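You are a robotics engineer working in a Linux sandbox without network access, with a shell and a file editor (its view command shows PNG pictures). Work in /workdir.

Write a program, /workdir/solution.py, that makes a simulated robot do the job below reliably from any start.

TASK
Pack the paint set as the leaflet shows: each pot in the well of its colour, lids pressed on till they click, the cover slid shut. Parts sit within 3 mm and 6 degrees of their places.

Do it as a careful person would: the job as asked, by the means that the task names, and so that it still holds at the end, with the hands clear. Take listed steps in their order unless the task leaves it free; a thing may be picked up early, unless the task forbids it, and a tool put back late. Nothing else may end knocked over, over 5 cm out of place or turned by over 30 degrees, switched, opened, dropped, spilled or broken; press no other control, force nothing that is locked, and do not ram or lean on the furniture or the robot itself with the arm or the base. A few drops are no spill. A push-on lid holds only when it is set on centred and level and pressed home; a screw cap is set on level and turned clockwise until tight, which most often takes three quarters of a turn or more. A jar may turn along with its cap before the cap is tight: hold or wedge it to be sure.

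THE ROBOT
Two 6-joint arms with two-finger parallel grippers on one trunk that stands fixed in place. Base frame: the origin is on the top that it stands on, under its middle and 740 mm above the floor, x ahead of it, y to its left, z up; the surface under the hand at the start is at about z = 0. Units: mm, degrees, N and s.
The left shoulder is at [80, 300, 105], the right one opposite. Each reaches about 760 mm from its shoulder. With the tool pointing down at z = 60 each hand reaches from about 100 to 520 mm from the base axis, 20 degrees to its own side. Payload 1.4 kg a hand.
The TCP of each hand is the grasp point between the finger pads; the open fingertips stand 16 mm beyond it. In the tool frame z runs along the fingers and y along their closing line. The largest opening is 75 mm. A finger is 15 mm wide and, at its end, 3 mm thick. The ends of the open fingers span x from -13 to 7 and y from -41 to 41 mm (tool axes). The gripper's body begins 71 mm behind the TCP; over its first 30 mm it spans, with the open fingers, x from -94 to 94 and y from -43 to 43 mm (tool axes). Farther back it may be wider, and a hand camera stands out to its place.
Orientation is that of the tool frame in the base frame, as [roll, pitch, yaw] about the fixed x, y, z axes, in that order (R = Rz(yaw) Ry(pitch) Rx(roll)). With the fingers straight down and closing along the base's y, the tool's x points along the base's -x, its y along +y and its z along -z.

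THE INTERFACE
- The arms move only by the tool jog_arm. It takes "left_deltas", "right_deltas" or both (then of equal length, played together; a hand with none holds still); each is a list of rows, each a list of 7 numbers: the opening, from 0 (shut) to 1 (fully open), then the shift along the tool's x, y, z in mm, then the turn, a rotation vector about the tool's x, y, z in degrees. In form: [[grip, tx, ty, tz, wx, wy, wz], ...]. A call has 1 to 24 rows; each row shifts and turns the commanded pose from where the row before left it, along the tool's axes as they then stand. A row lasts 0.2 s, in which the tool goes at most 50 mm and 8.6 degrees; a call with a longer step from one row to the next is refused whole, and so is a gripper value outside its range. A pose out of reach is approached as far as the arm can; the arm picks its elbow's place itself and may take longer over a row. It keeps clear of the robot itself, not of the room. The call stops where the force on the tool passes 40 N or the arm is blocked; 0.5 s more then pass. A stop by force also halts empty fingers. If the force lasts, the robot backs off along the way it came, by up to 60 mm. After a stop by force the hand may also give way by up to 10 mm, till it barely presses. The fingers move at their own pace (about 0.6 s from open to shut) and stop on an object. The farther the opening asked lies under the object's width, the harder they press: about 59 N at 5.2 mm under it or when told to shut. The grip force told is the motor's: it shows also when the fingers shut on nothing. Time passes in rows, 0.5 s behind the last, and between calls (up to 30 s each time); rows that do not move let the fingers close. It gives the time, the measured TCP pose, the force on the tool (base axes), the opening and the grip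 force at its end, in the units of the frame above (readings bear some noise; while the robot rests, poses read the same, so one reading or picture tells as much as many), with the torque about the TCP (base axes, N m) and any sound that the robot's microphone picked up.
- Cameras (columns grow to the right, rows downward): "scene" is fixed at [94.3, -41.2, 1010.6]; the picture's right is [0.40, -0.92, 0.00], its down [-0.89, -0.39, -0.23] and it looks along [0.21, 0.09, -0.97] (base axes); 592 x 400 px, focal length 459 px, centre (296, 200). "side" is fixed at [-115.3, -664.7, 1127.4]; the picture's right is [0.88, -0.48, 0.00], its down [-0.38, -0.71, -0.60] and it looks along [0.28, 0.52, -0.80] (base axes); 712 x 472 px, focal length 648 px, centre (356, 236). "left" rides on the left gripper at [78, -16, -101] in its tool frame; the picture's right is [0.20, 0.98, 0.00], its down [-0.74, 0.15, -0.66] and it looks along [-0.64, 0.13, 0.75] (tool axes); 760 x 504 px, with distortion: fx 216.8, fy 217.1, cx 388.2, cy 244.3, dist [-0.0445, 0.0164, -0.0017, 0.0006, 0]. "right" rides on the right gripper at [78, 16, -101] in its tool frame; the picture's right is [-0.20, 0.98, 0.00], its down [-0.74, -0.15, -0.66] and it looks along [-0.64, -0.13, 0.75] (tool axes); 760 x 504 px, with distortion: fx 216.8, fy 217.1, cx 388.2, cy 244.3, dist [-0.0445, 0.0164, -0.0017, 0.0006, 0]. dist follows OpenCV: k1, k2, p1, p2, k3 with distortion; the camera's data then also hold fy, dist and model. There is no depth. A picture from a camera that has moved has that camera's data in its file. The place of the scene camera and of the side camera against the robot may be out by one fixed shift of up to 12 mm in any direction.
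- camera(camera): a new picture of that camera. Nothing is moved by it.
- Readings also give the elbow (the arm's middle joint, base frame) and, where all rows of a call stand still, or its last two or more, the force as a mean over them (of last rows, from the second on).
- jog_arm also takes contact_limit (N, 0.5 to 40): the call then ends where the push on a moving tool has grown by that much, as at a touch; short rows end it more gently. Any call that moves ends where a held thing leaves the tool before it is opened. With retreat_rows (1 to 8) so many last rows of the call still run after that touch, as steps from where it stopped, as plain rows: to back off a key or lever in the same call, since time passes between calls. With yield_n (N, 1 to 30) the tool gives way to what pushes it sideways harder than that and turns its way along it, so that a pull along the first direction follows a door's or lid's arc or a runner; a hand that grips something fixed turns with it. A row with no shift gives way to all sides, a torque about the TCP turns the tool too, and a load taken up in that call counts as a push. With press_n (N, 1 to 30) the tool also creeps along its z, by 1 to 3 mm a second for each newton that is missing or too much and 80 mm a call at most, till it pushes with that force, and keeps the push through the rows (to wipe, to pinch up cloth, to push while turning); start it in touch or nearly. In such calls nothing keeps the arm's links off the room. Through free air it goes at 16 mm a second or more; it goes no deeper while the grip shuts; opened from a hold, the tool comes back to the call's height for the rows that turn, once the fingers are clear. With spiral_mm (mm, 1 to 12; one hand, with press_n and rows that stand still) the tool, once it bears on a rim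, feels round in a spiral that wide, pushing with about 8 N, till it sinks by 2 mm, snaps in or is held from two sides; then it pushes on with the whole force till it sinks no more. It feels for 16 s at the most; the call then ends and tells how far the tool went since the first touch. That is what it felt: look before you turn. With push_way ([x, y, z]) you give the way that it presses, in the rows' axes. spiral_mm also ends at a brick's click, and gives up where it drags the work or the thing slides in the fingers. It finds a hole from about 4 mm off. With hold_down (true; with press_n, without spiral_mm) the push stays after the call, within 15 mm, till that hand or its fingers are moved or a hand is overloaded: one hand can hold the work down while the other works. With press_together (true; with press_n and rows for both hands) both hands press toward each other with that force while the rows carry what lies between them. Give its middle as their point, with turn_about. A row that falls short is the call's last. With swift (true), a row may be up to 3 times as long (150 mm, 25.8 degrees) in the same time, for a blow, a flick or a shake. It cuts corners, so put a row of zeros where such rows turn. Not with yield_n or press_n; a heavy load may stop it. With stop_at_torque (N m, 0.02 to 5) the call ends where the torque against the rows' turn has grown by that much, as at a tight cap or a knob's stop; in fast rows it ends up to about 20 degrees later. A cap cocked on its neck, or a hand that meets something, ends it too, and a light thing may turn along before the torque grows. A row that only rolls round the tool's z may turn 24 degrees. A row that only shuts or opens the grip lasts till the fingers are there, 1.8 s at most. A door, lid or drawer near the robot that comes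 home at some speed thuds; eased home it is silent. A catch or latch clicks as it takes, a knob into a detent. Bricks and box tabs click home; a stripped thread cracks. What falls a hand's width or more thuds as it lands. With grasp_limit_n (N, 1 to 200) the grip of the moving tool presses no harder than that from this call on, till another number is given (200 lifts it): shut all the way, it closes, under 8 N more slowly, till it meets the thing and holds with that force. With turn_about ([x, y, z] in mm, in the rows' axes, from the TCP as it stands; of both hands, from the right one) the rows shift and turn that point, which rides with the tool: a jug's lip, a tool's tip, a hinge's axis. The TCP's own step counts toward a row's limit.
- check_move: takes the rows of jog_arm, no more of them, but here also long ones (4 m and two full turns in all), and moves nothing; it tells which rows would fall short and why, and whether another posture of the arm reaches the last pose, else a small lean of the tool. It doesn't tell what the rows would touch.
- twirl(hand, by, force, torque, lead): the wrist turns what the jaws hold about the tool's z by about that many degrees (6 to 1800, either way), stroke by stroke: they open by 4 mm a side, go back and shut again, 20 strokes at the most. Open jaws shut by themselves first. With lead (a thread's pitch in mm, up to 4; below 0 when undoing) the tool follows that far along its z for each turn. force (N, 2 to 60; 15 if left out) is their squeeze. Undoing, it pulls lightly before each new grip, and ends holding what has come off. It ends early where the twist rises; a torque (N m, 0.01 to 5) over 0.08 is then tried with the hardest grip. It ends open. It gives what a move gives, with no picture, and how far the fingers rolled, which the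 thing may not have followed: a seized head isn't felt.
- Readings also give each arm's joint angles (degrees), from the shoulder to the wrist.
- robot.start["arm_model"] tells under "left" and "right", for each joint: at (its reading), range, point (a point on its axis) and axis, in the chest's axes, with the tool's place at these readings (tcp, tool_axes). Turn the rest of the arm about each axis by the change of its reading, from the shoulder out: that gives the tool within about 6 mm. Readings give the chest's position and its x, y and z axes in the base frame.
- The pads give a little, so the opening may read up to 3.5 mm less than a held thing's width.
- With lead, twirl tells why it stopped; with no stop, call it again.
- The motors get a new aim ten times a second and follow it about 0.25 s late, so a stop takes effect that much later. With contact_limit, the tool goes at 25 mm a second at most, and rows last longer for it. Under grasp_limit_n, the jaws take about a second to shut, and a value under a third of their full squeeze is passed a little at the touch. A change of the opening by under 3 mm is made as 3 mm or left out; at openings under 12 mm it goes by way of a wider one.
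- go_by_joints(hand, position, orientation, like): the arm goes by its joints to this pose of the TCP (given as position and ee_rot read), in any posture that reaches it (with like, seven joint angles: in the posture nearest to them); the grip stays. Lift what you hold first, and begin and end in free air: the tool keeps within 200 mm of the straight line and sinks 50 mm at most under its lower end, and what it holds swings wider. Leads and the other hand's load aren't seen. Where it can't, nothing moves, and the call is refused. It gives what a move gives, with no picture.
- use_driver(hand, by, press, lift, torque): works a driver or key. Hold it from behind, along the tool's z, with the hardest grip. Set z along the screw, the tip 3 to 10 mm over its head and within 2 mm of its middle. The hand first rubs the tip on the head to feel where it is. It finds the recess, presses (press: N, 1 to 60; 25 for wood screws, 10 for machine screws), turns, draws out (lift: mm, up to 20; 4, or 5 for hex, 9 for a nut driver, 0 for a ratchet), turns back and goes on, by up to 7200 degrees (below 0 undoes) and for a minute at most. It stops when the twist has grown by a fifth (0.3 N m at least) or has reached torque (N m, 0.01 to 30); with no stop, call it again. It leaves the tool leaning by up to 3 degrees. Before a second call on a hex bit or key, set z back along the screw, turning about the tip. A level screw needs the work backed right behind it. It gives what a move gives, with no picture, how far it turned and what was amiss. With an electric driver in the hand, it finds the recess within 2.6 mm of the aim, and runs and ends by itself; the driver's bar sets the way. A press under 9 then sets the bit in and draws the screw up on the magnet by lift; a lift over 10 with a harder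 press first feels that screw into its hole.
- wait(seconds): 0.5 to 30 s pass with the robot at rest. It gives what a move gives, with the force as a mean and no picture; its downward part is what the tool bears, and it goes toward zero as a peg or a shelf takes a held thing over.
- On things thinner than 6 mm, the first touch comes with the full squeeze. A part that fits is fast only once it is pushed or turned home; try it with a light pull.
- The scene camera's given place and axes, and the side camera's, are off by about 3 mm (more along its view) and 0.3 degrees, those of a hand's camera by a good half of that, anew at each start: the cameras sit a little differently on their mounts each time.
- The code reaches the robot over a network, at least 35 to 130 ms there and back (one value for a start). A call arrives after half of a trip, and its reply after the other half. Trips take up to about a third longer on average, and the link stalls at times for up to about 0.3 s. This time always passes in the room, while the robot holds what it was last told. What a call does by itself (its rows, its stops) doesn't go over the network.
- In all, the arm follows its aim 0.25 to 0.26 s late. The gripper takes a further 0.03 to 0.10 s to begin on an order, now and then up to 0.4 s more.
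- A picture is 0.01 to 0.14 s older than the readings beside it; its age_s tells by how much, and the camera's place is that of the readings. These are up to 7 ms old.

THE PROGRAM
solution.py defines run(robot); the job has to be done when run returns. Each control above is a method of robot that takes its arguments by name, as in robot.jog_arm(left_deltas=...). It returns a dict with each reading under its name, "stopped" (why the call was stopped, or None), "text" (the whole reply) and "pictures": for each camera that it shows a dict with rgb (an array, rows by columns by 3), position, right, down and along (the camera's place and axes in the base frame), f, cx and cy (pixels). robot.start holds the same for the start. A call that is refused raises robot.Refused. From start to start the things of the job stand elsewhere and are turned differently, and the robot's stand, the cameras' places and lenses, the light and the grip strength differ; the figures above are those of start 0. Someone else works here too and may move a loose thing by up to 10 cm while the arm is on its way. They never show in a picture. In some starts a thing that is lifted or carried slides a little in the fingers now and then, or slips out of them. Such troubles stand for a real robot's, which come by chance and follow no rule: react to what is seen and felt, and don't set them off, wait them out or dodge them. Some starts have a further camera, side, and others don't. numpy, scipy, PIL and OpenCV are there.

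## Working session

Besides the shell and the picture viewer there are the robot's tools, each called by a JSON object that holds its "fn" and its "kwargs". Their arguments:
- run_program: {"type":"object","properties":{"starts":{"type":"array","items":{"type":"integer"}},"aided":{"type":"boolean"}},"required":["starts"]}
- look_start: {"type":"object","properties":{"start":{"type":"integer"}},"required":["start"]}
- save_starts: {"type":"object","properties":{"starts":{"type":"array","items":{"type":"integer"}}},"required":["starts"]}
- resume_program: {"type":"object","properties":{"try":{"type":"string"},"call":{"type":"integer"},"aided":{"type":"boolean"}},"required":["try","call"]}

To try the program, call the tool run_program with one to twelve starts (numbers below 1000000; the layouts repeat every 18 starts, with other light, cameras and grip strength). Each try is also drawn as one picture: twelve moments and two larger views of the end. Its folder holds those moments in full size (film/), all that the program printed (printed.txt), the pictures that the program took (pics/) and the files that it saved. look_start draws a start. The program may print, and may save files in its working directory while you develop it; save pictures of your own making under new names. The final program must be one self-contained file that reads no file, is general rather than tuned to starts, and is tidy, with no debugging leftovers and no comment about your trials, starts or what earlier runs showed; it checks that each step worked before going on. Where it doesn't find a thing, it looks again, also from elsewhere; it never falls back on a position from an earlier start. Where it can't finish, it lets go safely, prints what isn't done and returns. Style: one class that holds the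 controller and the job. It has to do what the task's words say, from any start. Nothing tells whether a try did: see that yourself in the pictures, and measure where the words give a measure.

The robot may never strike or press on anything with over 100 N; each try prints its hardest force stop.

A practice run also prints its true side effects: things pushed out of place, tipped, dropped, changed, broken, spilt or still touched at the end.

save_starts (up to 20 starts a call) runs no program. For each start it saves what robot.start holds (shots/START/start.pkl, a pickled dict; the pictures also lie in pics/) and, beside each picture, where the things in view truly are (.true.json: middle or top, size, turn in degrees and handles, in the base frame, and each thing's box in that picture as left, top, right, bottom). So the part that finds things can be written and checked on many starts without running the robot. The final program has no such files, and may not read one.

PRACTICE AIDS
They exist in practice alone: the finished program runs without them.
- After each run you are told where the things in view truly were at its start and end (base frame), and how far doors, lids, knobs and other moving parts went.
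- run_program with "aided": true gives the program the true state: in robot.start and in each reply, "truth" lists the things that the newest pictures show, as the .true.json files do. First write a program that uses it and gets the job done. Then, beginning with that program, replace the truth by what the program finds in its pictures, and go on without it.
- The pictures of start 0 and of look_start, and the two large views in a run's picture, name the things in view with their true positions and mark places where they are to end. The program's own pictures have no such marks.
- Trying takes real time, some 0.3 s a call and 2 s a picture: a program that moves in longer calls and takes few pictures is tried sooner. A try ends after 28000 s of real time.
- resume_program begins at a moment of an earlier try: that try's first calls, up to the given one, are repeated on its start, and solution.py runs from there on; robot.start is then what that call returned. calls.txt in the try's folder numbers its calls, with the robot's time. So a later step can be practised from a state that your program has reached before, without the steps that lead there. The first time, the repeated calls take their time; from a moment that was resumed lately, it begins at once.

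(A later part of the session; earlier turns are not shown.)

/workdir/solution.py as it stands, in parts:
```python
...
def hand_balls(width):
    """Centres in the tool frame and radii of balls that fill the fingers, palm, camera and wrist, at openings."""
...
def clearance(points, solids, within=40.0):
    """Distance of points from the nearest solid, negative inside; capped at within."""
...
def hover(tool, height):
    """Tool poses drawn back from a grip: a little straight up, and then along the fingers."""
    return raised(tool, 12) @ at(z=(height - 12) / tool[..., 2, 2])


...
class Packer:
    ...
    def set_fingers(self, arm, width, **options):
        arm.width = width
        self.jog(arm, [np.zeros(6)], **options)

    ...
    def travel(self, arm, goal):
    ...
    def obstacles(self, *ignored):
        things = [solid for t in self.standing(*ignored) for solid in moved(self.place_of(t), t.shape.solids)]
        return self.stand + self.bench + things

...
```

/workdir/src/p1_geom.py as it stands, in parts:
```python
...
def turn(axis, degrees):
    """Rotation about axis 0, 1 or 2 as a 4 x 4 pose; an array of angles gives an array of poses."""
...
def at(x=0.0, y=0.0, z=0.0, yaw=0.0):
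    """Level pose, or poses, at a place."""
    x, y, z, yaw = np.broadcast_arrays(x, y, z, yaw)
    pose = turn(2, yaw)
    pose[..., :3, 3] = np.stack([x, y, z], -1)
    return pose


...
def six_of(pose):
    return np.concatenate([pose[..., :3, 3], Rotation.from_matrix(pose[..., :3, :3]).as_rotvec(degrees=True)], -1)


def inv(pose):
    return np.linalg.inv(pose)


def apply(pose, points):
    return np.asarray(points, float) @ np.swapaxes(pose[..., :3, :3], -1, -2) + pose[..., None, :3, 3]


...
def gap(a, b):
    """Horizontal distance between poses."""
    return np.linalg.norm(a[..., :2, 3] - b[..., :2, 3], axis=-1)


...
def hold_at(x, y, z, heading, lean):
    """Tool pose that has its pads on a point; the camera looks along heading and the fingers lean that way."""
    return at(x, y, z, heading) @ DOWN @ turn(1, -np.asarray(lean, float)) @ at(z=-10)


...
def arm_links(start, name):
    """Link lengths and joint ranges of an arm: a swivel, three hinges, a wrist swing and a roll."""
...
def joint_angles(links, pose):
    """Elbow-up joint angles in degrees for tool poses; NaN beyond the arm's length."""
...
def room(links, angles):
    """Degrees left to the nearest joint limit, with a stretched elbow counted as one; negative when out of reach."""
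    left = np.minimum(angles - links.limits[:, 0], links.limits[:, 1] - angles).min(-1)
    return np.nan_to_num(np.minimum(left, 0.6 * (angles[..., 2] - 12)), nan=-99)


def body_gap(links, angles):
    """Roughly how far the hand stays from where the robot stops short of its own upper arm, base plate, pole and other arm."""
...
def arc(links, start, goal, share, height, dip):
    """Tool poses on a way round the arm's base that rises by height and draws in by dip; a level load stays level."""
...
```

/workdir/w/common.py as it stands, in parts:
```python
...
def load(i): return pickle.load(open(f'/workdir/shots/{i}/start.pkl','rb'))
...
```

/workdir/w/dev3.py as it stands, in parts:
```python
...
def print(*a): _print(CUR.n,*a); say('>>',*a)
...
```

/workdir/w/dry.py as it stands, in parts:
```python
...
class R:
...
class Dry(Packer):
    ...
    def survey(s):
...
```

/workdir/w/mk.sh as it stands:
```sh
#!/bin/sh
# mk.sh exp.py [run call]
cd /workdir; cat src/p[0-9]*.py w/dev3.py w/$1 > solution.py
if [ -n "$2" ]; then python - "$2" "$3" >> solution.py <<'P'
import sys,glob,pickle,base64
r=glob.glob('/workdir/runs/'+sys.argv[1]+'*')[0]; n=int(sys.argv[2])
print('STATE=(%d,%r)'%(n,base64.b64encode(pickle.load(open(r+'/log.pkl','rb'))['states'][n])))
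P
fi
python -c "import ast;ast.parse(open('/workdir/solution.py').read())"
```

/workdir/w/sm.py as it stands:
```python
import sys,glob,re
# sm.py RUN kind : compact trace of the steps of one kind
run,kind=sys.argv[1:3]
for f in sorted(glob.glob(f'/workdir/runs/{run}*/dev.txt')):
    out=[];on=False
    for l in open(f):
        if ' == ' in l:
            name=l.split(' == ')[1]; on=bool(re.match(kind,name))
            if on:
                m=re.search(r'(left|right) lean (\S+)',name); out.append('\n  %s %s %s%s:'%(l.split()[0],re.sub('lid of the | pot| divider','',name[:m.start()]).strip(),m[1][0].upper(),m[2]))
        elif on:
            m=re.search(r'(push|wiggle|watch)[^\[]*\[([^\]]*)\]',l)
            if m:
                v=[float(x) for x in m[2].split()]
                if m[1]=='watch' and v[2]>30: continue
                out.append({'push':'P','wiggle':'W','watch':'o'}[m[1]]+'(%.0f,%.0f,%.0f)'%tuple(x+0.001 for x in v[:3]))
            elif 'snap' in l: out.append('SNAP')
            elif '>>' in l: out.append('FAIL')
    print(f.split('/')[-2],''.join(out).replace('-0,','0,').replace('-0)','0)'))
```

```bash
cd /workdir/w; grep -l check_move *.py; cat exp16.py exp15.py | head -60; cat > h2.py <<'E'
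from lib import *
s=load(14); L=arm_links(s,'right'); print(L)
E
python h2.py
```

```text
exp16.py
def main(s):
    s.true_survey(); rng=np.random.default_rng(2); out=[]; R=s.robot.r
    arm=s.arms[1]; lk=arm.links; L=s.arms[0]
    s.travel(L,at(*L.links.base,0,60)@hold_at(190,0,200,0,20))
    s.travel(arm,hold_at(260,-200,150,20,10)); s.set_fingers(arm,50)
    P=[(141,-306),(145,-223),(114,-205),(172,-267),(7,-112),(59,-71),(93,-64),(98,-26),(74,-83),(131,-401)]
    while len(out)<700:
        k=len(out)%4
        p=P[rng.integers(len(P))] if k==0 else (rng.uniform(0,130),rng.uniform(-120,20)) if k==1 else lk.base+rng.uniform(70,150)*np.array([np.cos(a:=rng.uniform(-1.3,1.3)),np.sin(a)])
        g=hold_at(*p,rng.choice([8,8,23,75]),bearing(lk,at(*p))+np.clip(rng.normal(0,50),-110,110),rng.choice([-40,-32,-24,-16,-8,0,12]))
        if room(lk,joint_angles(lk,g))<4: continue
        ps=arc(lk,arm.command,raised(g,40),np.linspace(0,1,8),0,0); ps=np.concatenate([ps,[g]])
        rows=[[50/75,*x] for x in six_of(inv(ps[:-1])@ps[1:]).tolist()]
        try: t=R.check_move(right_deltas=rows)['text']
        except R.Refused as e: t='REF '+str(e)
        out.append((g,t))
    pickle.dump(out,open('chk.pkl','wb'))
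def main(s):
    arm=s.arms[0]; Dev.watch=Packer.watch
    for k,tilt in((0,13),(1,-13),(2,13),(3,-13),(3,13)):
        home=s.home=at(WELL_X[k],WELL_Y,29,0); z=29
        up=lambda h,x=0,t=0: raised(home,h-z)@at(x)@turn(1,t)
        F=lambda: (six_of(inv(home)@s.load_in_case(arm)),s.reply[arm.name+'_force'])
        s.travel(arm,s.aim(arm,up(CRUISE))); s.watch(arm,6); g=np.sign(tilt)
        for d in((0,0),(1.5,0),(-1.5,0),(0,1.5),(0,-2)):
            D=at(*d)
            s.glide(arm,s.aim(arm,D@up(48,3*g,tilt))); s.watch(arm); a=F()[0][:3]
            s.glide(arm,*[s.aim(arm,D@up(h,x*g,t*tilt)) for x,h,t in((4,37,1),(-3,36,1),(-2,32,.55),(0,27,0))],pace=4); print('pot',k,'tilt',tilt,'off',d,a,'on',*F())
            s.glide(arm,s.aim(arm,up(56)),pace=8)
        s.glide(arm,s.aim(arm,up(CRUISE)))
namespace(base=array([  60. , -300.1]), shoulder=(np.float64(20.041207548448764), np.float64(105.0)), upper=np.float64(264.03609601719234), fore=np.float64(252.17759615001484), drop=np.float64(73.90581972421396), crank=array([ -43.99,    0.04, -166.32]), limits=array([[-147.99,  173.01],
       [-178.  ,   28.  ],
       [ -11.75,  161.25],
       [-164.24,   11.76],
       [ -88.  ,   88.  ],
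       [-118.01,  117.99]]))
```

```bash
cd /workdir/w; cat > exp18.py <<'E'
def main(s):
    out=[]; R=s.robot.r
    arm=s.arms[1]; lk=arm.links
    s.travel(arm,at(*lk.base)@hold_at(200,0,130,0,0)); s.set_fingers(arm,54)
    for h in (0,30,-30,60,-60,90,-90):
      for t in (0,10,20,30,40):
        for r in (70,80,90,100,110):
            g=at(*lk.base)@at(r,0,8.5)@turn(1,t)@hold_at(0,0,0,h,0)
            a=joint_angles(lk,g)
            if room(lk,a)<1: out.append((h,t,r,None,room(lk,a),None)); continue
            ps=arc(lk,arm.command,at(70,0,20)@g,np.linspace(0,1,8),0,0); ps=np.concatenate([ps,[g]])
            rows=[[54/75,*x] for x in six_of(inv(ps[:-1])@ps[1:]).tolist()]
            try: x=R.check_move(right_deltas=rows)['text']
            except R.Refused as e: x='REF '+str(e)
            out.append((h,t,r,x,room(lk,a),body_gap(lk,a)))
    pickle.dump(out,open('chk.pkl','wb'))
E
sh mk.sh exp18.py 024_start68 321
```

```text
(no output)
```

{"fn": "resume_program", "kwargs": {"try": "024_start68", "call": 321}}

```text
start 68: the program ran to its end; ended at 549 s after 177 calls; force stops 0; side effects: none; picture: runs/025_start68/film.png
truly, at the start (base frame, mm): paint case middle [296.0, -247.0, 26.0], turned -89.0 degrees; long divider middle [300.0, 12.0, 14.0], turned 0.0 degrees; short divider middle [300.0, -23.0, 14.0], turned 0.0 degrees; short divider middle [300.0, -58.0, 14.0], turned 0.0 degrees; short divider middle [300.0, -93.0, 14.0], turned 0.0 degrees; paint pot middle [123.0, -526.0, 16.0], turned 76.0 degrees; paint pot middle [424.0, -176.0, 16.0], turned -169.0 degrees; paint pot middle [131.0, -401.0, 16.0], turned 7.0 degrees; paint pot middle [245.0, -391.0, 16.0], turned 179.0 degrees; chunky brush middle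 [118.0, -127.0, 6.0], turned -112.0 degrees; sliding cover middle [386.0, -612.0, 10.0], turned -77.0 degrees; pot lid middle [141.0, -306.0, 6.0], turned 113.0 degrees; pot lid middle [132.0, -184.0, 6.0], turned -63.0 degrees; pot lid middle [329.0, -436.0, 6.0], turned -47.0 degrees; pot lid middle [409.0, -268.0, 6.0], turned 24.0 degrees; roof plate middle [325.0, 205.0, 15.0], turned -90.0 degrees
truly, at the end (base frame, mm): paint case middle [293.0, -247.0, 26.0], turned -89.0 degrees; long divider middle [277.0, -247.0, 21.0], turned 91.0 degrees; short divider middle [292.0, -204.0, 21.0], turned 1.0 degrees; short divider middle [293.0, -247.0, 21.0], turned 1.0 degrees; short divider middle [294.0, -290.0, 21.0], turned 1.0 degrees; paint pot middle [312.0, -181.0, 20.0], turned -115.0 degrees; paint pot middle [313.0, -226.0, 20.0], turned -96.0 degrees; paint pot middle [314.0, -268.0, 20.0], turned -85.0 degrees; paint pot middle [314.0, -311.0, 20.0], turned -59.0 degrees; chunky brush middle [256.0, -246.0, 29.0], turned -89.0 degrees; sliding cover middle [386.0, -612.0, 10.0], turned -77.0 degrees; pot lid middle [141.0, -306.0, 6.0], turned 113.0 degrees; pot lid middle [314.0, -268.0, 35.0], turned 12.0 degrees; pot lid middle [313.0, -226.0, 35.0], turned 74.0 degrees; pot lid middle [312.0, -181.0, 35.0], turned -49.0 degrees; leaflet middle [581.0, -286.0, 133.0], turned -90.0 degrees
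323 real 48
```

```bash
cd /workdir/w; cat > h3.py <<'E'
import pickle,re,numpy as np
o=pickle.load(open('/workdir/runs/025_start68/chk.pkl','rb'))
print([x[3] for x in o if x[3]][:3])
D={}
for h,t,r,x,rm,bg in o:
    if x is None: s='  lim  '
    else:
        m=re.findall(r'row (\d+)[^;]*; short by ([\d.]+)',x); m=[b for a,b in m if a=='8']
        s='%4s/%-3d'%('ok' if 'short' not in x else '-'+(m[0].split('.')[0] if m else '?'),bg)
    D.setdefault((h,t),[]).append(s)
for k,v in D.items(): print('%4d %3d'%k,' '.join(v))
E
python h3.py
```

```text
["right hand would fall short: row 7, 8 (row 7: the arm would meet the robot's body; short by 19.0 mm and 0.0 degrees; no clear posture reaches the last pose from here)", "right hand would fall short: row 7, 8 (row 7: the arm would meet the robot's body; short by 9.0 mm and 0.0 degrees; no clear posture reaches the last pose from here)", "right hand would fall short: row 8 (row 8: the arm would meet the robot's body; short by 70.0 mm and 0.0 degrees; no clear posture reaches the last pose from here; it does with the tool turned by [-21.0, 21.0, 0.0] degrees about the base axes)"]
   0   0   -?/-52   -?/-47  -70/-44  -61/-39  -52/-34
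   0  10  -69/-41  -59/-37  -50/-31  -41/-24  -30/-18
   0  20  -47/-30  -38/-23  -29/-16  -20/-10  -11/-3 
   0  30  -27/-17  -18/-10   -8/-3    ok/2     ok/9  
   0  40   -9/-5    ok/1     ok/7     ok/13    ok/19 
  30   0   -?/-50  -74/-46  -64/-41  -55/-37  -46/-31
  30  10  -64/-38  -53/-33  -44/-27  -35/-21  -24/-14
  30  20  -41/-25  -32/-19  -23/-13  -14/-6    -5/0  
  30  30  -21/-12  -12/-5    ok/0     ok/7     ok/14 
  30  40   ok/0     ok/6     ok/12    ok/18    ok/24 
 -30   0  -23/-24  -23/-19  -15/-13   -8/-6    ok/1  
 -30  10   ok/-14   ok/-7    ok/0     ok/8     ok/17 
 -30  20   ok/0     ok/7     ok/16    ok/25    ok/33 
 -30  30   ok/14    ok/22    ok/31    ok/39    ok/45 
 -30  40   ok/24    ok/34    ok/43    ok/50    ok/56 
  60   0  -46/-36  -33/-29  -23/-21  -11/-13   ok/-4 
  60  10  -32/-24  -20/-16   -9/-7    ok/0     ok/10 
  60  20  -16/-10   -4/-2    ok/6     ok/15    ok/25 
  60  30   ok/3     ok/12    ok/21    ok/31    ok/40 
  60  40   ok/13    ok/23    ok/32    ok/39    ok/47 
 -60   0  -44/-36  -31/-29  -20/-21  -10/-13   ok/-4 
 -60  10  -26/-24  -16/-16   -6/-7    ok/0     ok/10 
 -60  20  -13/-10   ok/-2    ok/6     ok/15    ok/25 
 -60  30   ok/3     ok/12    ok/21    ok/31    ok/40 
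 -60  40   ok/13    ok/23    ok/32    ok/39    ok/47 
  90   0  -51/-61  -39/-54  -28/-45  -16/-36   -6/-27
  90  10  -35/-49  -25/-40  -15/-31   ok/-21   ok/-11
  90  20  -22/-33  -12/-24   ok/-14   ok/-4    ok/4  
  90  30   -6/-17   ok/-7    ok/2     ok/11    ok/21 
  90  40   ok/0     ok/8     ok/17    ok/26    ok/35 
 -90   0  -53/-61  -42/-54  -31/-45  -19/-36   -9/-27
 -90  10  -37/-49  -26/-40  -16/-31   -4/-21   ok/-11
 -90  20  -23/-33  -12/-24   ok/-14   ok/-4    ok/4  
 -90  30   -7/-17   ok/-7    ok/2     ok/11    ok/21 
 -90  40   ok/0     ok/8     ok/17    ok/26    ok/35 
```

```bash
cd /workdir/w; cat > exp18.py <<'E'
def main(s):
    out=[]; R=s.robot.r
    arm=s.arms[1]; lk=arm.links
    s.travel(arm,at(*lk.base)@hold_at(200,0,130,0,0)); s.set_fingers(arm,54)
    for h in (-15,-22,-30,-37,-45,-52,-60,-75,45,60):
      for t in (0,-8,-16,-24,-32,-40,-48):
        for r,side in ((72,0),(82,0),(92,0),(72,18),(82,18)):
            g=at(*lk.base)@hold_at(r,0,8.5,h,t)@at(0,-side*np.sign(h))
            a=joint_angles(lk,g)
            if room(lk,a)<1: out.append((h,t,r,None,room(lk,a),None,g)); continue
            ps=arc(lk,arm.command,at(70,0,20)@g,np.linspace(0,1,8),0,0); ps=np.concatenate([ps,[g]])
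            rows=[[54/75,*x] for x in six_of(inv(ps[:-1])@ps[1:]).tolist()]
            try: x=R.check_move(right_deltas=rows)['text']
            except R.Refused as e: x='REF '+str(e)
            out.append((h,t,r,x,room(lk,a),body_gap(lk,a),g))
    pickle.dump(out,open('chk.pkl','wb'))
E
sh mk.sh exp18.py 024_start68 321; sed -i 's/025_/026_/; s/rm,bg in o/rm,bg,g in o/; s/^print(\[x.*//' h3.py
```

```text
(no output)
```

{"fn": "resume_program", "kwargs": {"try": "024_start68", "call": 321}}

```text
start 68: the program ran to its end; ended at 568 s after 352 calls; force stops 0; side effects: none; picture: runs/026_start68/film.png
truly, at the start (base frame, mm): paint case middle [296.0, -247.0, 26.0], turned -89.0 degrees; long divider middle [300.0, 12.0, 14.0], turned 0.0 degrees; short divider middle [300.0, -23.0, 14.0], turned 0.0 degrees; short divider middle [300.0, -58.0, 14.0], turned 0.0 degrees; short divider middle [300.0, -93.0, 14.0], turned 0.0 degrees; paint pot middle [123.0, -526.0, 16.0], turned 76.0 degrees; paint pot middle [424.0, -176.0, 16.0], turned -169.0 degrees; paint pot middle [131.0, -401.0, 16.0], turned 7.0 degrees; paint pot middle [245.0, -391.0, 16.0], turned 179.0 degrees; chunky brush middle [118.0, -127.0, 6.0], turned -112.0 degrees; sliding cover middle [386.0, -612.0, 10.0], turned -77.0 degrees; pot lid middle [141.0, -306.0, 6.0], turned 113.0 degrees; pot lid middle [132.0, -184.0, 6.0], turned -63.0 degrees; pot lid middle [329.0, -436.0, 6.0], turned -47.0 degrees; pot lid middle [409.0, -268.0, 6.0], turned 24.0 degrees; roof plate middle [325.0, 205.0, 15.0], turned -90.0 degrees
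truly, at the end (base frame, mm): paint case middle [293.0, -247.0, 26.0], turned -89.0 degrees; long divider middle [277.0, -247.0, 21.0], turned 91.0 degrees; short divider middle [292.0, -204.0, 21.0], turned 1.0 degrees; short divider middle [293.0, -247.0, 21.0], turned 1.0 degrees; short divider middle [294.0, -290.0, 21.0], turned 1.0 degrees; paint pot middle [312.0, -181.0, 20.0], turned -115.0 degrees; paint pot middle [313.0, -226.0, 20.0], turned -96.0 degrees; paint pot middle [314.0, -268.0, 20.0], turned -85.0 degrees; paint pot middle [314.0, -311.0, 20.0], turned -59.0 degrees; chunky brush middle [256.0, -246.0, 29.0], turned -89.0 degrees; sliding cover middle [386.0, -612.0, 10.0], turned -77.0 degrees; pot lid middle [141.0, -306.0, 6.0], turned 113.0 degrees; pot lid middle [314.0, -268.0, 35.0], turned 12.0 degrees; pot lid middle [313.0, -226.0, 35.0], turned 74.0 degrees; pot lid middle [312.0, -181.0, 35.0], turned -49.0 degrees; leaflet middle [581.0, -286.0, 133.0], turned -90.0 degrees
323 real 87
```

```bash
cd /workdir/w; python h3.py
```

```text
 -15   0  -59/-37  -50/-32  -41/-25  -36/-22  -29/-18
 -15  -8  -46/-30  -36/-23  -27/-18  -18/-16  -11/-10
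 -15 -16  -33/-22  -24/-16  -15/-10   -9/-8    ok/-3 
 -15 -24  -21/-15  -12/-8    ok/-2    ok/-3    ok/2  
 -15 -32  -11/-7    ok/0     ok/6     ok/2     ok/8  
 -15 -40   ok/0     ok/6     ok/13    ok/8     ok/14 
 -15 -48   ok/7     ok/13    ok/19    ok/14    ok/19 
 -22   0  -44/-30  -36/-26  -27/-19  -15/-15  -11/-11
 -22  -8  -30/-25  -21/-18  -12/-10   ok/-11   ok/-4 
 -22 -16  -21/-17  -12/-11   -3/-4    ok/-3    ok/3  
 -22 -24  -14/-11   -5/-4    ok/2     ok/1     ok/7  
 -22 -32   -5/-4    ok/2     ok/9     ok/6     ok/12 
 -22 -40   ok/2     ok/9     ok/15    ok/11    ok/17 
 -22 -48   ok/8     ok/15    ok/21    ok/16    ok/22 
 -30   0  -26/-23  -21/-18  -14/-12   -9/-11   ok/-3 
 -30  -8  -15/-20   -8/-12   ok/-4    ok/-4    ok/1  
 -30 -16   -9/-12   ok/-4    ok/2     ok/1     ok/9  
 -30 -24   -3/-6    ok/0     ok/6     ok/6     ok/13 
 -30 -32   ok/-1    ok/5     ok/12    ok/10    ok/16 
 -30 -40   ok/4     ok/11    ok/18    ok/14    ok/20 
 -30 -48   ok/10    ok/16    ok/22    ok/18    ok/24 
 -37   0  -18/-17   -8/-12   ok/-6   -15/-14   -3/-5 
 -37  -8   -3/-15   ok/-8    ok/0     ok/-2    ok/5  
 -37 -16   ok/-9    ok/-1    ok/7     ok/5     ok/13 
 -37 -24   ok/-2    ok/4     ok/11    ok/11    ok/18 
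 -37 -32   ok/1     ok/8     ok/15    ok/13    ok/20 
 -37 -40   ok/5     ok/13    ok/19    ok/16    ok/23 
 -37 -48   ok/10    ok/17    ok/24    ok/20    ok/26 
 -45   0  -27/-22  -17/-14   -5/-6   -20/-19   -9/-10
 -45  -8  -14/-10   ok/-2    ok/5     -8/-7    ok/1  
 -45 -16   ok/-5    ok/2     ok/11    ok/4     ok/12 
 -45 -24   ok/0     ok/8     ok/16    ok/14    ok/23 
 -45 -32   ok/3     ok/11    ok/18    ok/17    ok/24 
 -45 -40   ok/7     ok/14    ok/21    ok/19    ok/26 
 -45 -48   ok/11    ok/18    ok/25    ok/21    ok/28 
 -52   0  -35/-28  -24/-20  -12/-12  -24/-23  -14/-14
 -52  -8  -21/-16  -11/-8    ok/-1   -14/-11   ok/-3 
 -52 -16   -5/-4    ok/2     ok/10    ok/0     ok/7  
 -52 -24   ok/2     ok/11    ok/20    ok/11    ok/19 
 -52 -32   ok/6     ok/13    ok/21    ok/20    ok/27 
 -52 -40   ok/7     ok/16    ok/23    ok/21    ok/28 
 -52 -48   ok/8     ok/18    ok/25    ok/22    ok/29 
 -60   0  -41/-34  -29/-27  -19/-19  -26/-27  -15/-19
 -60  -8  -29/-23  -19/-16   -7/-8   -16/-17   -6/-8 
 -60 -16  -16/-11   -4/-4    ok/2     -6/-5    ok/2  
 -60 -24   ok/0     ok/7     ok/14    ok/5     ok/13 
 -60 -32   ok/1     ok/9     ok/19    ok/15    ok/23 
 -60 -40   ok/2     ok/12    ok/22    ok/18    ok/28 
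 -60 -48   ok/3     ok/13    ok/23    ok/18    ok/28 
 -75   0  -48/-47  -37/-40  -26/-32  -29/-36  -19/-28
 -75  -8  -42/-36  -31/-30  -20/-22  -23/-27  -13/-19
 -75 -16  -34/-25  -22/-19  -12/-12  -16/-17   -6/-9 
 -75 -24  -22/-13  -10/-7    ok/-1    -6/-6    ok/0  
 -75 -32   -6/-5    ok/3     ok/7     ok/4     ok/7  
 -75 -40   -7/-5    ok/-2    ok/1     ok/0     ok/9  
 -75 -48   -7/-13   ok/-6    ok/3     ok/0     ok/10 
  45   0  -47/-35  -38/-30  -30/-24  -24/-20  -18/-15
  45  -8  -52/-35  -43/-29  -32/-23  -20/-19   -9/-13
  45 -16  -49/-36  -39/-29  -30/-22  -27/-21  -18/-14
  45 -24  -41/-32  -32/-25  -23/-17  -26/-20  -15/-12
  45 -32  -32/-25  -23/-18  -14/-11  -18/-16   -9/-8 
  45 -40  -20/-17  -11/-10   ok/-3   -11/-10   ok/-3 
  45 -48   -6/-9    ok/-3    ok/2     ok/-3    ok/2  
  60   0  -43/-34  -32/-27  -20/-19  -27/-27  -15/-19
  60  -8  -33/-24  -21/-17   -9/-10  -18/-17   -8/-8 
  60 -16  -25/-26  -15/-19   -4/-11   -7/-10   ok/-3 
  60 -24  -29/-29  -19/-21  -10/-13   -9/-13   ok/-6 
  60 -32  -28/-26  -19/-19   -9/-11  -10/-14   ok/-6 
  60 -40  -23/-21  -13/-14   -4/-7    -7/-11   ok/-3 
  60 -48  -15/-15   -4/-8    ok/-2    ok/-7    ok/0  
```

```bash
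cd /workdir/w; cat > h4.py <<'E'
from dry import *
r=R(); r.start=load(14); s=Dry(r); s.i=14; s.out=[]; s.noise=0; s.rng=np.random.default_rng(0); s.survey()
arm=s.arms[1]
for p in s.parts[:9]: p.holder,p.seat=s.case,p.ways[0,-1]
lid=[p for p in s.parts[9:13] if gap(p.pose,at(141,-306))<5][0]
sol=s.obstacles(lid)
for h in (-30,-45,-60):
  for lean in (-16,-24,-32):
    g=at(141,-306,0,h-4)@hold_at(0,0,8.5,0,lean); T=np.array([hover(g,66),hover(g,44),g])
    a=joint_angles(arm.links,T)-arm.offsets; c,rad=hand_balls(54)
    fr=clearance(apply(T,c),sol,55)-rad-0.08*rad*(rad>15)
    k=np.unravel_index(fr.argmin(),fr.shape)
    print(h,lean,'room',room(arm.links,a),'gap',body_gap(arm.links,a),'free',fr.min(1),c[k[1]],apply(T[k[0]],c)[k[1]])
E
python h4.py
```

```text
-30 -16 room [ 9.46 14.69 26.41] gap [19.31 11.02 -3.49] free [  5.32   5.32 -17.08] [  82.  -16. -115.] [  95.27 -294.45  151.26]
-30 -24 room [ 7.37 12.78 24.62] gap [23.74 15.52  1.1 ] free [  5.32   5.32 -12.92] [-70.  38. -80.] [ 245.61 -330.73   62.25]
-30 -32 room [ 4.48 10.2  22.28] gap [28.81 20.8   6.69] free [  5.32   5.32 -22.92] [-70.  38. -80.] [ 251.   -334.36   47.73]
-45 -16 room [ 9.33 14.57 26.4 ] gap [10.53 10.88  4.12] free [  5.32   5.32 -17.08] [  82.  -16. -115.] [  99.82 -283.01  151.26]
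-45 -24 room [ 7.6  13.03 25.04] gap [21.55 18.74  9.87] free [  5.32   5.32 -12.92] [-70.  38. -80.] [ 235.65 -356.96   62.25]
-45 -32 room [ 5.05 10.8  23.09] gap [32.79 25.28 12.47] free [  5.32   5.32 -11.92] [-40.  38. -80.] [ 223.22 -342.67   63.63]
-60 -16 room [ 9.02 14.27 26.22] gap [ 0.68  2.5  -2.12] free [  5.32   5.32 -16.08] [  82.  -16. -115.] [ 107.17 -273.14  151.26]
-60 -24 room [ 7.75 13.22 25.46] gap [10.9   9.73  9.7 ] free [  5.32   5.32 -12.08] [  82.  -16. -115.] [ 116.07 -291.38  156.05]
-60 -32 room [ 5.68 11.48 24.06] gap [22.09 17.44  6.63] free [ 5.32  5.32 -4.08] [  82.  -16. -115.] [ 125.17 -310.05  157.96]
```

```bash
cd /workdir/w; cat > h5.py <<'E'
from lib import *
s=load(14); L=arm_links(s,'right')
for r,z,lean in ((200,195,24),(200,195,8),(200,170,8),(220,170,8),(200,160,0),(230,160,4),(200,195,16)):
    g=at(*L.base,0,70)@hold_at(r,0,z,0,lean); a=joint_angles(L,g); print(r,z,lean,a,room(L,a),body_gap(L,a))
E
python h5.py; cd ..; python w/sm.py 024 'lid' | cut -c1-260 | head -80
```

```text
200 195 24 [  70.01 -115.55   92.61   -1.07   -0.     -0.01] 12.82250567820675 56.82468214367874
200 195 8 [  70.01 -100.68   81.11   11.57   -0.     -0.01] 0.19164960756239147 52.216633805770016
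200 170 8 [  70.01 -102.25   88.28    5.97   -0.     -0.01] 5.7845961396684045 52.55912234417859
220 170 8 [ 70.01 -98.02  84.85   5.17  -0.    -0.01] 6.58577751883023 58.696808844008245
200 160 0 [ 70.01 -95.36  85.69   9.67  -0.    -0.01] 2.0904493332625993 50.243335007547785
230 160 4 [ 70.01 -92.59  82.56   6.03  -0.    -0.01] 5.727107648946589 60.13963918926524
200 195 16 [  70.01 -108.02   86.73    5.29   -0.     -0.01] 6.46344392379638 55.88408590723981
024_start56 
  269 red R30:o(4,1,22)P(-1,1,3)P(0,0,2)P(0,0,1)P(0,1,0)SNAPP(0,0,-1)
  289 yellow R12:o(-2,0,17)P(1,0,0)P(1,0,-1)SNAPP(1,0,-2)
  307 green R30:o(4,1,22)P(-1,1,3)P(0,0,1)SNAPP(0,0,0)
  327 blue R6:o(4,4,21)o(3,0,17)P(-2,1,3)P(-1,0,1)SNAPP(-1,1,0)
024_start58 
024_start59 
  38 yellow L12:
  58 yellow L12:
  60 yellow L12:
  272 red L12:
  274 red L12:o(-4,0,16)P(3,4,6)P(0,1,21)o(-4,0,19)P(2,2,6)P(1,2,23)o(-4,0,19)P(3,3,7)P(0,1,24)o(-3,1,18)P(4,2,7)P(2,2,27)o(-3,1,19)P(4,2,6)P(1,1,26)o(-3,0,19)P(3,2,7)P(1,2,26)o(-3,0,18)P(2,3,7)P(1,3,29)FAIL
  320 red L24:o(2,2,19)o(3,-1,15)P(-1,0,2)P(0,-1,0)P(0,-1,-1)SNAPP(-1,-1,-2)
  341 yellow L18:o(-2,-2,17)o(-4,0,17)P(4,2,6)P(0,1,24)o(-4,0,19)P(4,2,7)P(0,0,23)o(-4,0,18)P(5,3,7)P(1,2,25)o(-3,0,19)P(4,3,7)P(0,1,22)o(-4,0,18)P(5,2,6)P(1,1,24)o(-4,0,18)P(5,2,7)P(1,1,24)o(-4,-1,20)P(3,2,7)P(2,2,24)FAIL
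  389 yellow L30:o(3,-2,21)P(-1,1,2)P(0,0,0)P(0,-1,-1)P(1,-1,-1)SNAPP(0,-1,-3)
  409 green R18:o(-3,-2,19)o(-4,-1,16)P(2,1,2)P(2,0,1)P(2,0,0)P(2,0,0)SNAPP(2,0,-1)
  437 blue R12:o(-2,0,17)P(2,0,1)P(2,0,1)P(2,0,0)SNAPP(2,0,-1)
024_start60 
  325 red R12:o(4,-1,18)P(-1,1,2)P(-1,2,1)SNAPP(-1,1,0)
  343 yellow R6:o(4,0,18)P(-2,0,1)P(-1,0,0)SNAPP(0,0,-1)
  362 green R38:o(4,1,19)P(0,-1,2)P(1,-1,1)SNAPP(0,-1,0)
  380 blue R6:FAIL
  406 blue R0:o(-3,-2,18)o(-3,-1,16)P(1,0,0)P(0,1,-1)SNAPP(1,1,-3)
024_start62 
  231 red R12:o(-4,4,16)o(-2,-2,19)P(2,0,2)P(2,1,1)P(1,0,1)SNAPP(1,0,0)
  252 yellow R6:o(-4,3,18)o(-5,2,16)P(1,0,0)P(1,0,-1)P(1,-2,-1)SNAPP(1,1,-2)
  273 green R6:o(-2,2,19)o(-3,0,18)P(2,0,1)P(2,0,1)P(1,-1,0)SNAPP(1,0,-1)
  294 blue R-16:o(-5,3,19)o(-4,1,17)P(0,-1,1)P(0,-2,0)P(0,-1,-1)SNAPP(0,-1,-2)
024_start64 
  222 red R18:o(-5,3,17)o(-2,-2,19)P(0,-1,3)P(1,0,2)P(1,-1,1)SNAPP(0,0,0)
  243 yellow R24:o(3,-1,19)P(-1,-1,2)P(-1,0,1)P(0,0,0)P(-1,-1,-1)SNAPP(0,1,-2)
  263 green R6:o(-4,2,17)o(-5,2,16)P(2,0,2)P(2,0,0)P(2,0,0)SNAPP(1,0,-1)
  284 blue R6:o(-3,-1,19)P(3,0,6)P(1,-1,23)o(-4,0,19)P(4,-1,6)P(2,-1,23)o(-5,1,19)P(2,0,1)P(2,-1,0)P(2,0,-1)SNAPP(1,0,-2)
024_start65 
  242 red R18:o(-3,2,19)o(-4,0,16)P(1,0,3)P(2,0,2)SNAPP(1,0,1)
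  262 yellow R12:o(-3,1,21)P(2,0,2)P(1,-1,1)SNAPP(1,0,-1)
  280 green R0:o(4,-2,18)o(4,-2,15)P(-1,1,2)P(-1,1,1)SNAPP(-1,1,0)
  300 blue R6:o(4,0,18)P(-1,1,2)P(-1,0,1)SNAPP(0,1,-1)
024_start67 
024_start68 
  264 red R12:o(4,-2,17)o(4,-2,17)P(-1,1,2)P(-1,1,1)SNAPP(-1,1,0)
  284 yellow R6:o(3,0,20)P(-3,-1,2)P(-1,-1,0)SNAPP(-2,-1,-1)
  303 green R12:o(2,1,19)P(-2,-1,1)P(0,-1,1)SNAPP(-1,-1,-1)
  321 blue R-32:FAILFAILFAILFAILFAILFAILFAILFAILFAILFAILFAILFAILFAILFAILFAILFAILFAILFAIL
024_start69 
  287 red L30:o(3,0,23)P(0,-1,3)P(1,0,1)P(1,0,1)SNAPP(0,0,0)
  306 yellow L24:o(4,2,23)P(-1,-1,3)P(0,0,1)P(0,-1,1)SNAPP(0,0,0)
  325 green L12:o(-2,3,17)o(-5,1,15)P(1,-1,0)P(1,0,-1)P(2,0,-1)SNAPP(1,0,-2)
  346 blue R12:
  353 blue R12:o(-4,-1,19)P(3,2,6)P(1,1,27)o(-3,0,20)P(2,2,5)P(1,1,25)o(-4,0,21)P(2,2,5)P(0,0,22)o(-4,0,19)P(1,2,5)P(-1,0,22)o(-4,-1,20)P(1,2,6)P(1,2,24)o(-3,1,18)P(3,2,6)P(0,0,23)o(-4,0,19)P(1,1,5)P(-1,0,20)FAIL
  401 blue R24:o(2,1,21)P(-1,1,3)P(-1,0,1)P(0,0,1)SNAPP(-1,0,-1)
024_start70 
  279 red R12:o(-3,1,18)P(3,-1,6)P(-1,1,19)o(-4,-1,18)P(2,0,1)P(1,-2,0)P(2,0,-1)SNAPP(1,0,-2)
  308 yellow R6:o(-4,0,17)P(2,0,0)P(1,-1,-1)P(2,0,-1)SNAPP(1,0,-3)
  327 green R6:o(-2,0,18)P(3,-2,6)P(2,-2,23)o(-3,-2,20)o(-4,-1,18)P(2,0,0)P(1,-1,-1)P(2,-1,-1)SNAPP(1,-1,-3)
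  352 blue R6:o(5,-1,19)P(-1,-1,1)P(-1,-1,-1)SNAPP(-1,-1,-3)
024_start71 
  327 red R12:o(4,1,19)P(-1,-1,3)P(-1,0,1)P(0,0,1)SNAPP(0,0,0)
  346 yellow R18:o(5,0,18)P(-1,0,2)P(0,0,1)SNAPP(0,0,-1)
  364 green R12:o(5,-2,19)P(-1,-1,2)P(0,0,1)SNAPP(1,0,-1)
  382 blue R-8:o(-4,1,19)P(0,0,1)P(0,-1,0)SNAPP(0,0,-2)
```

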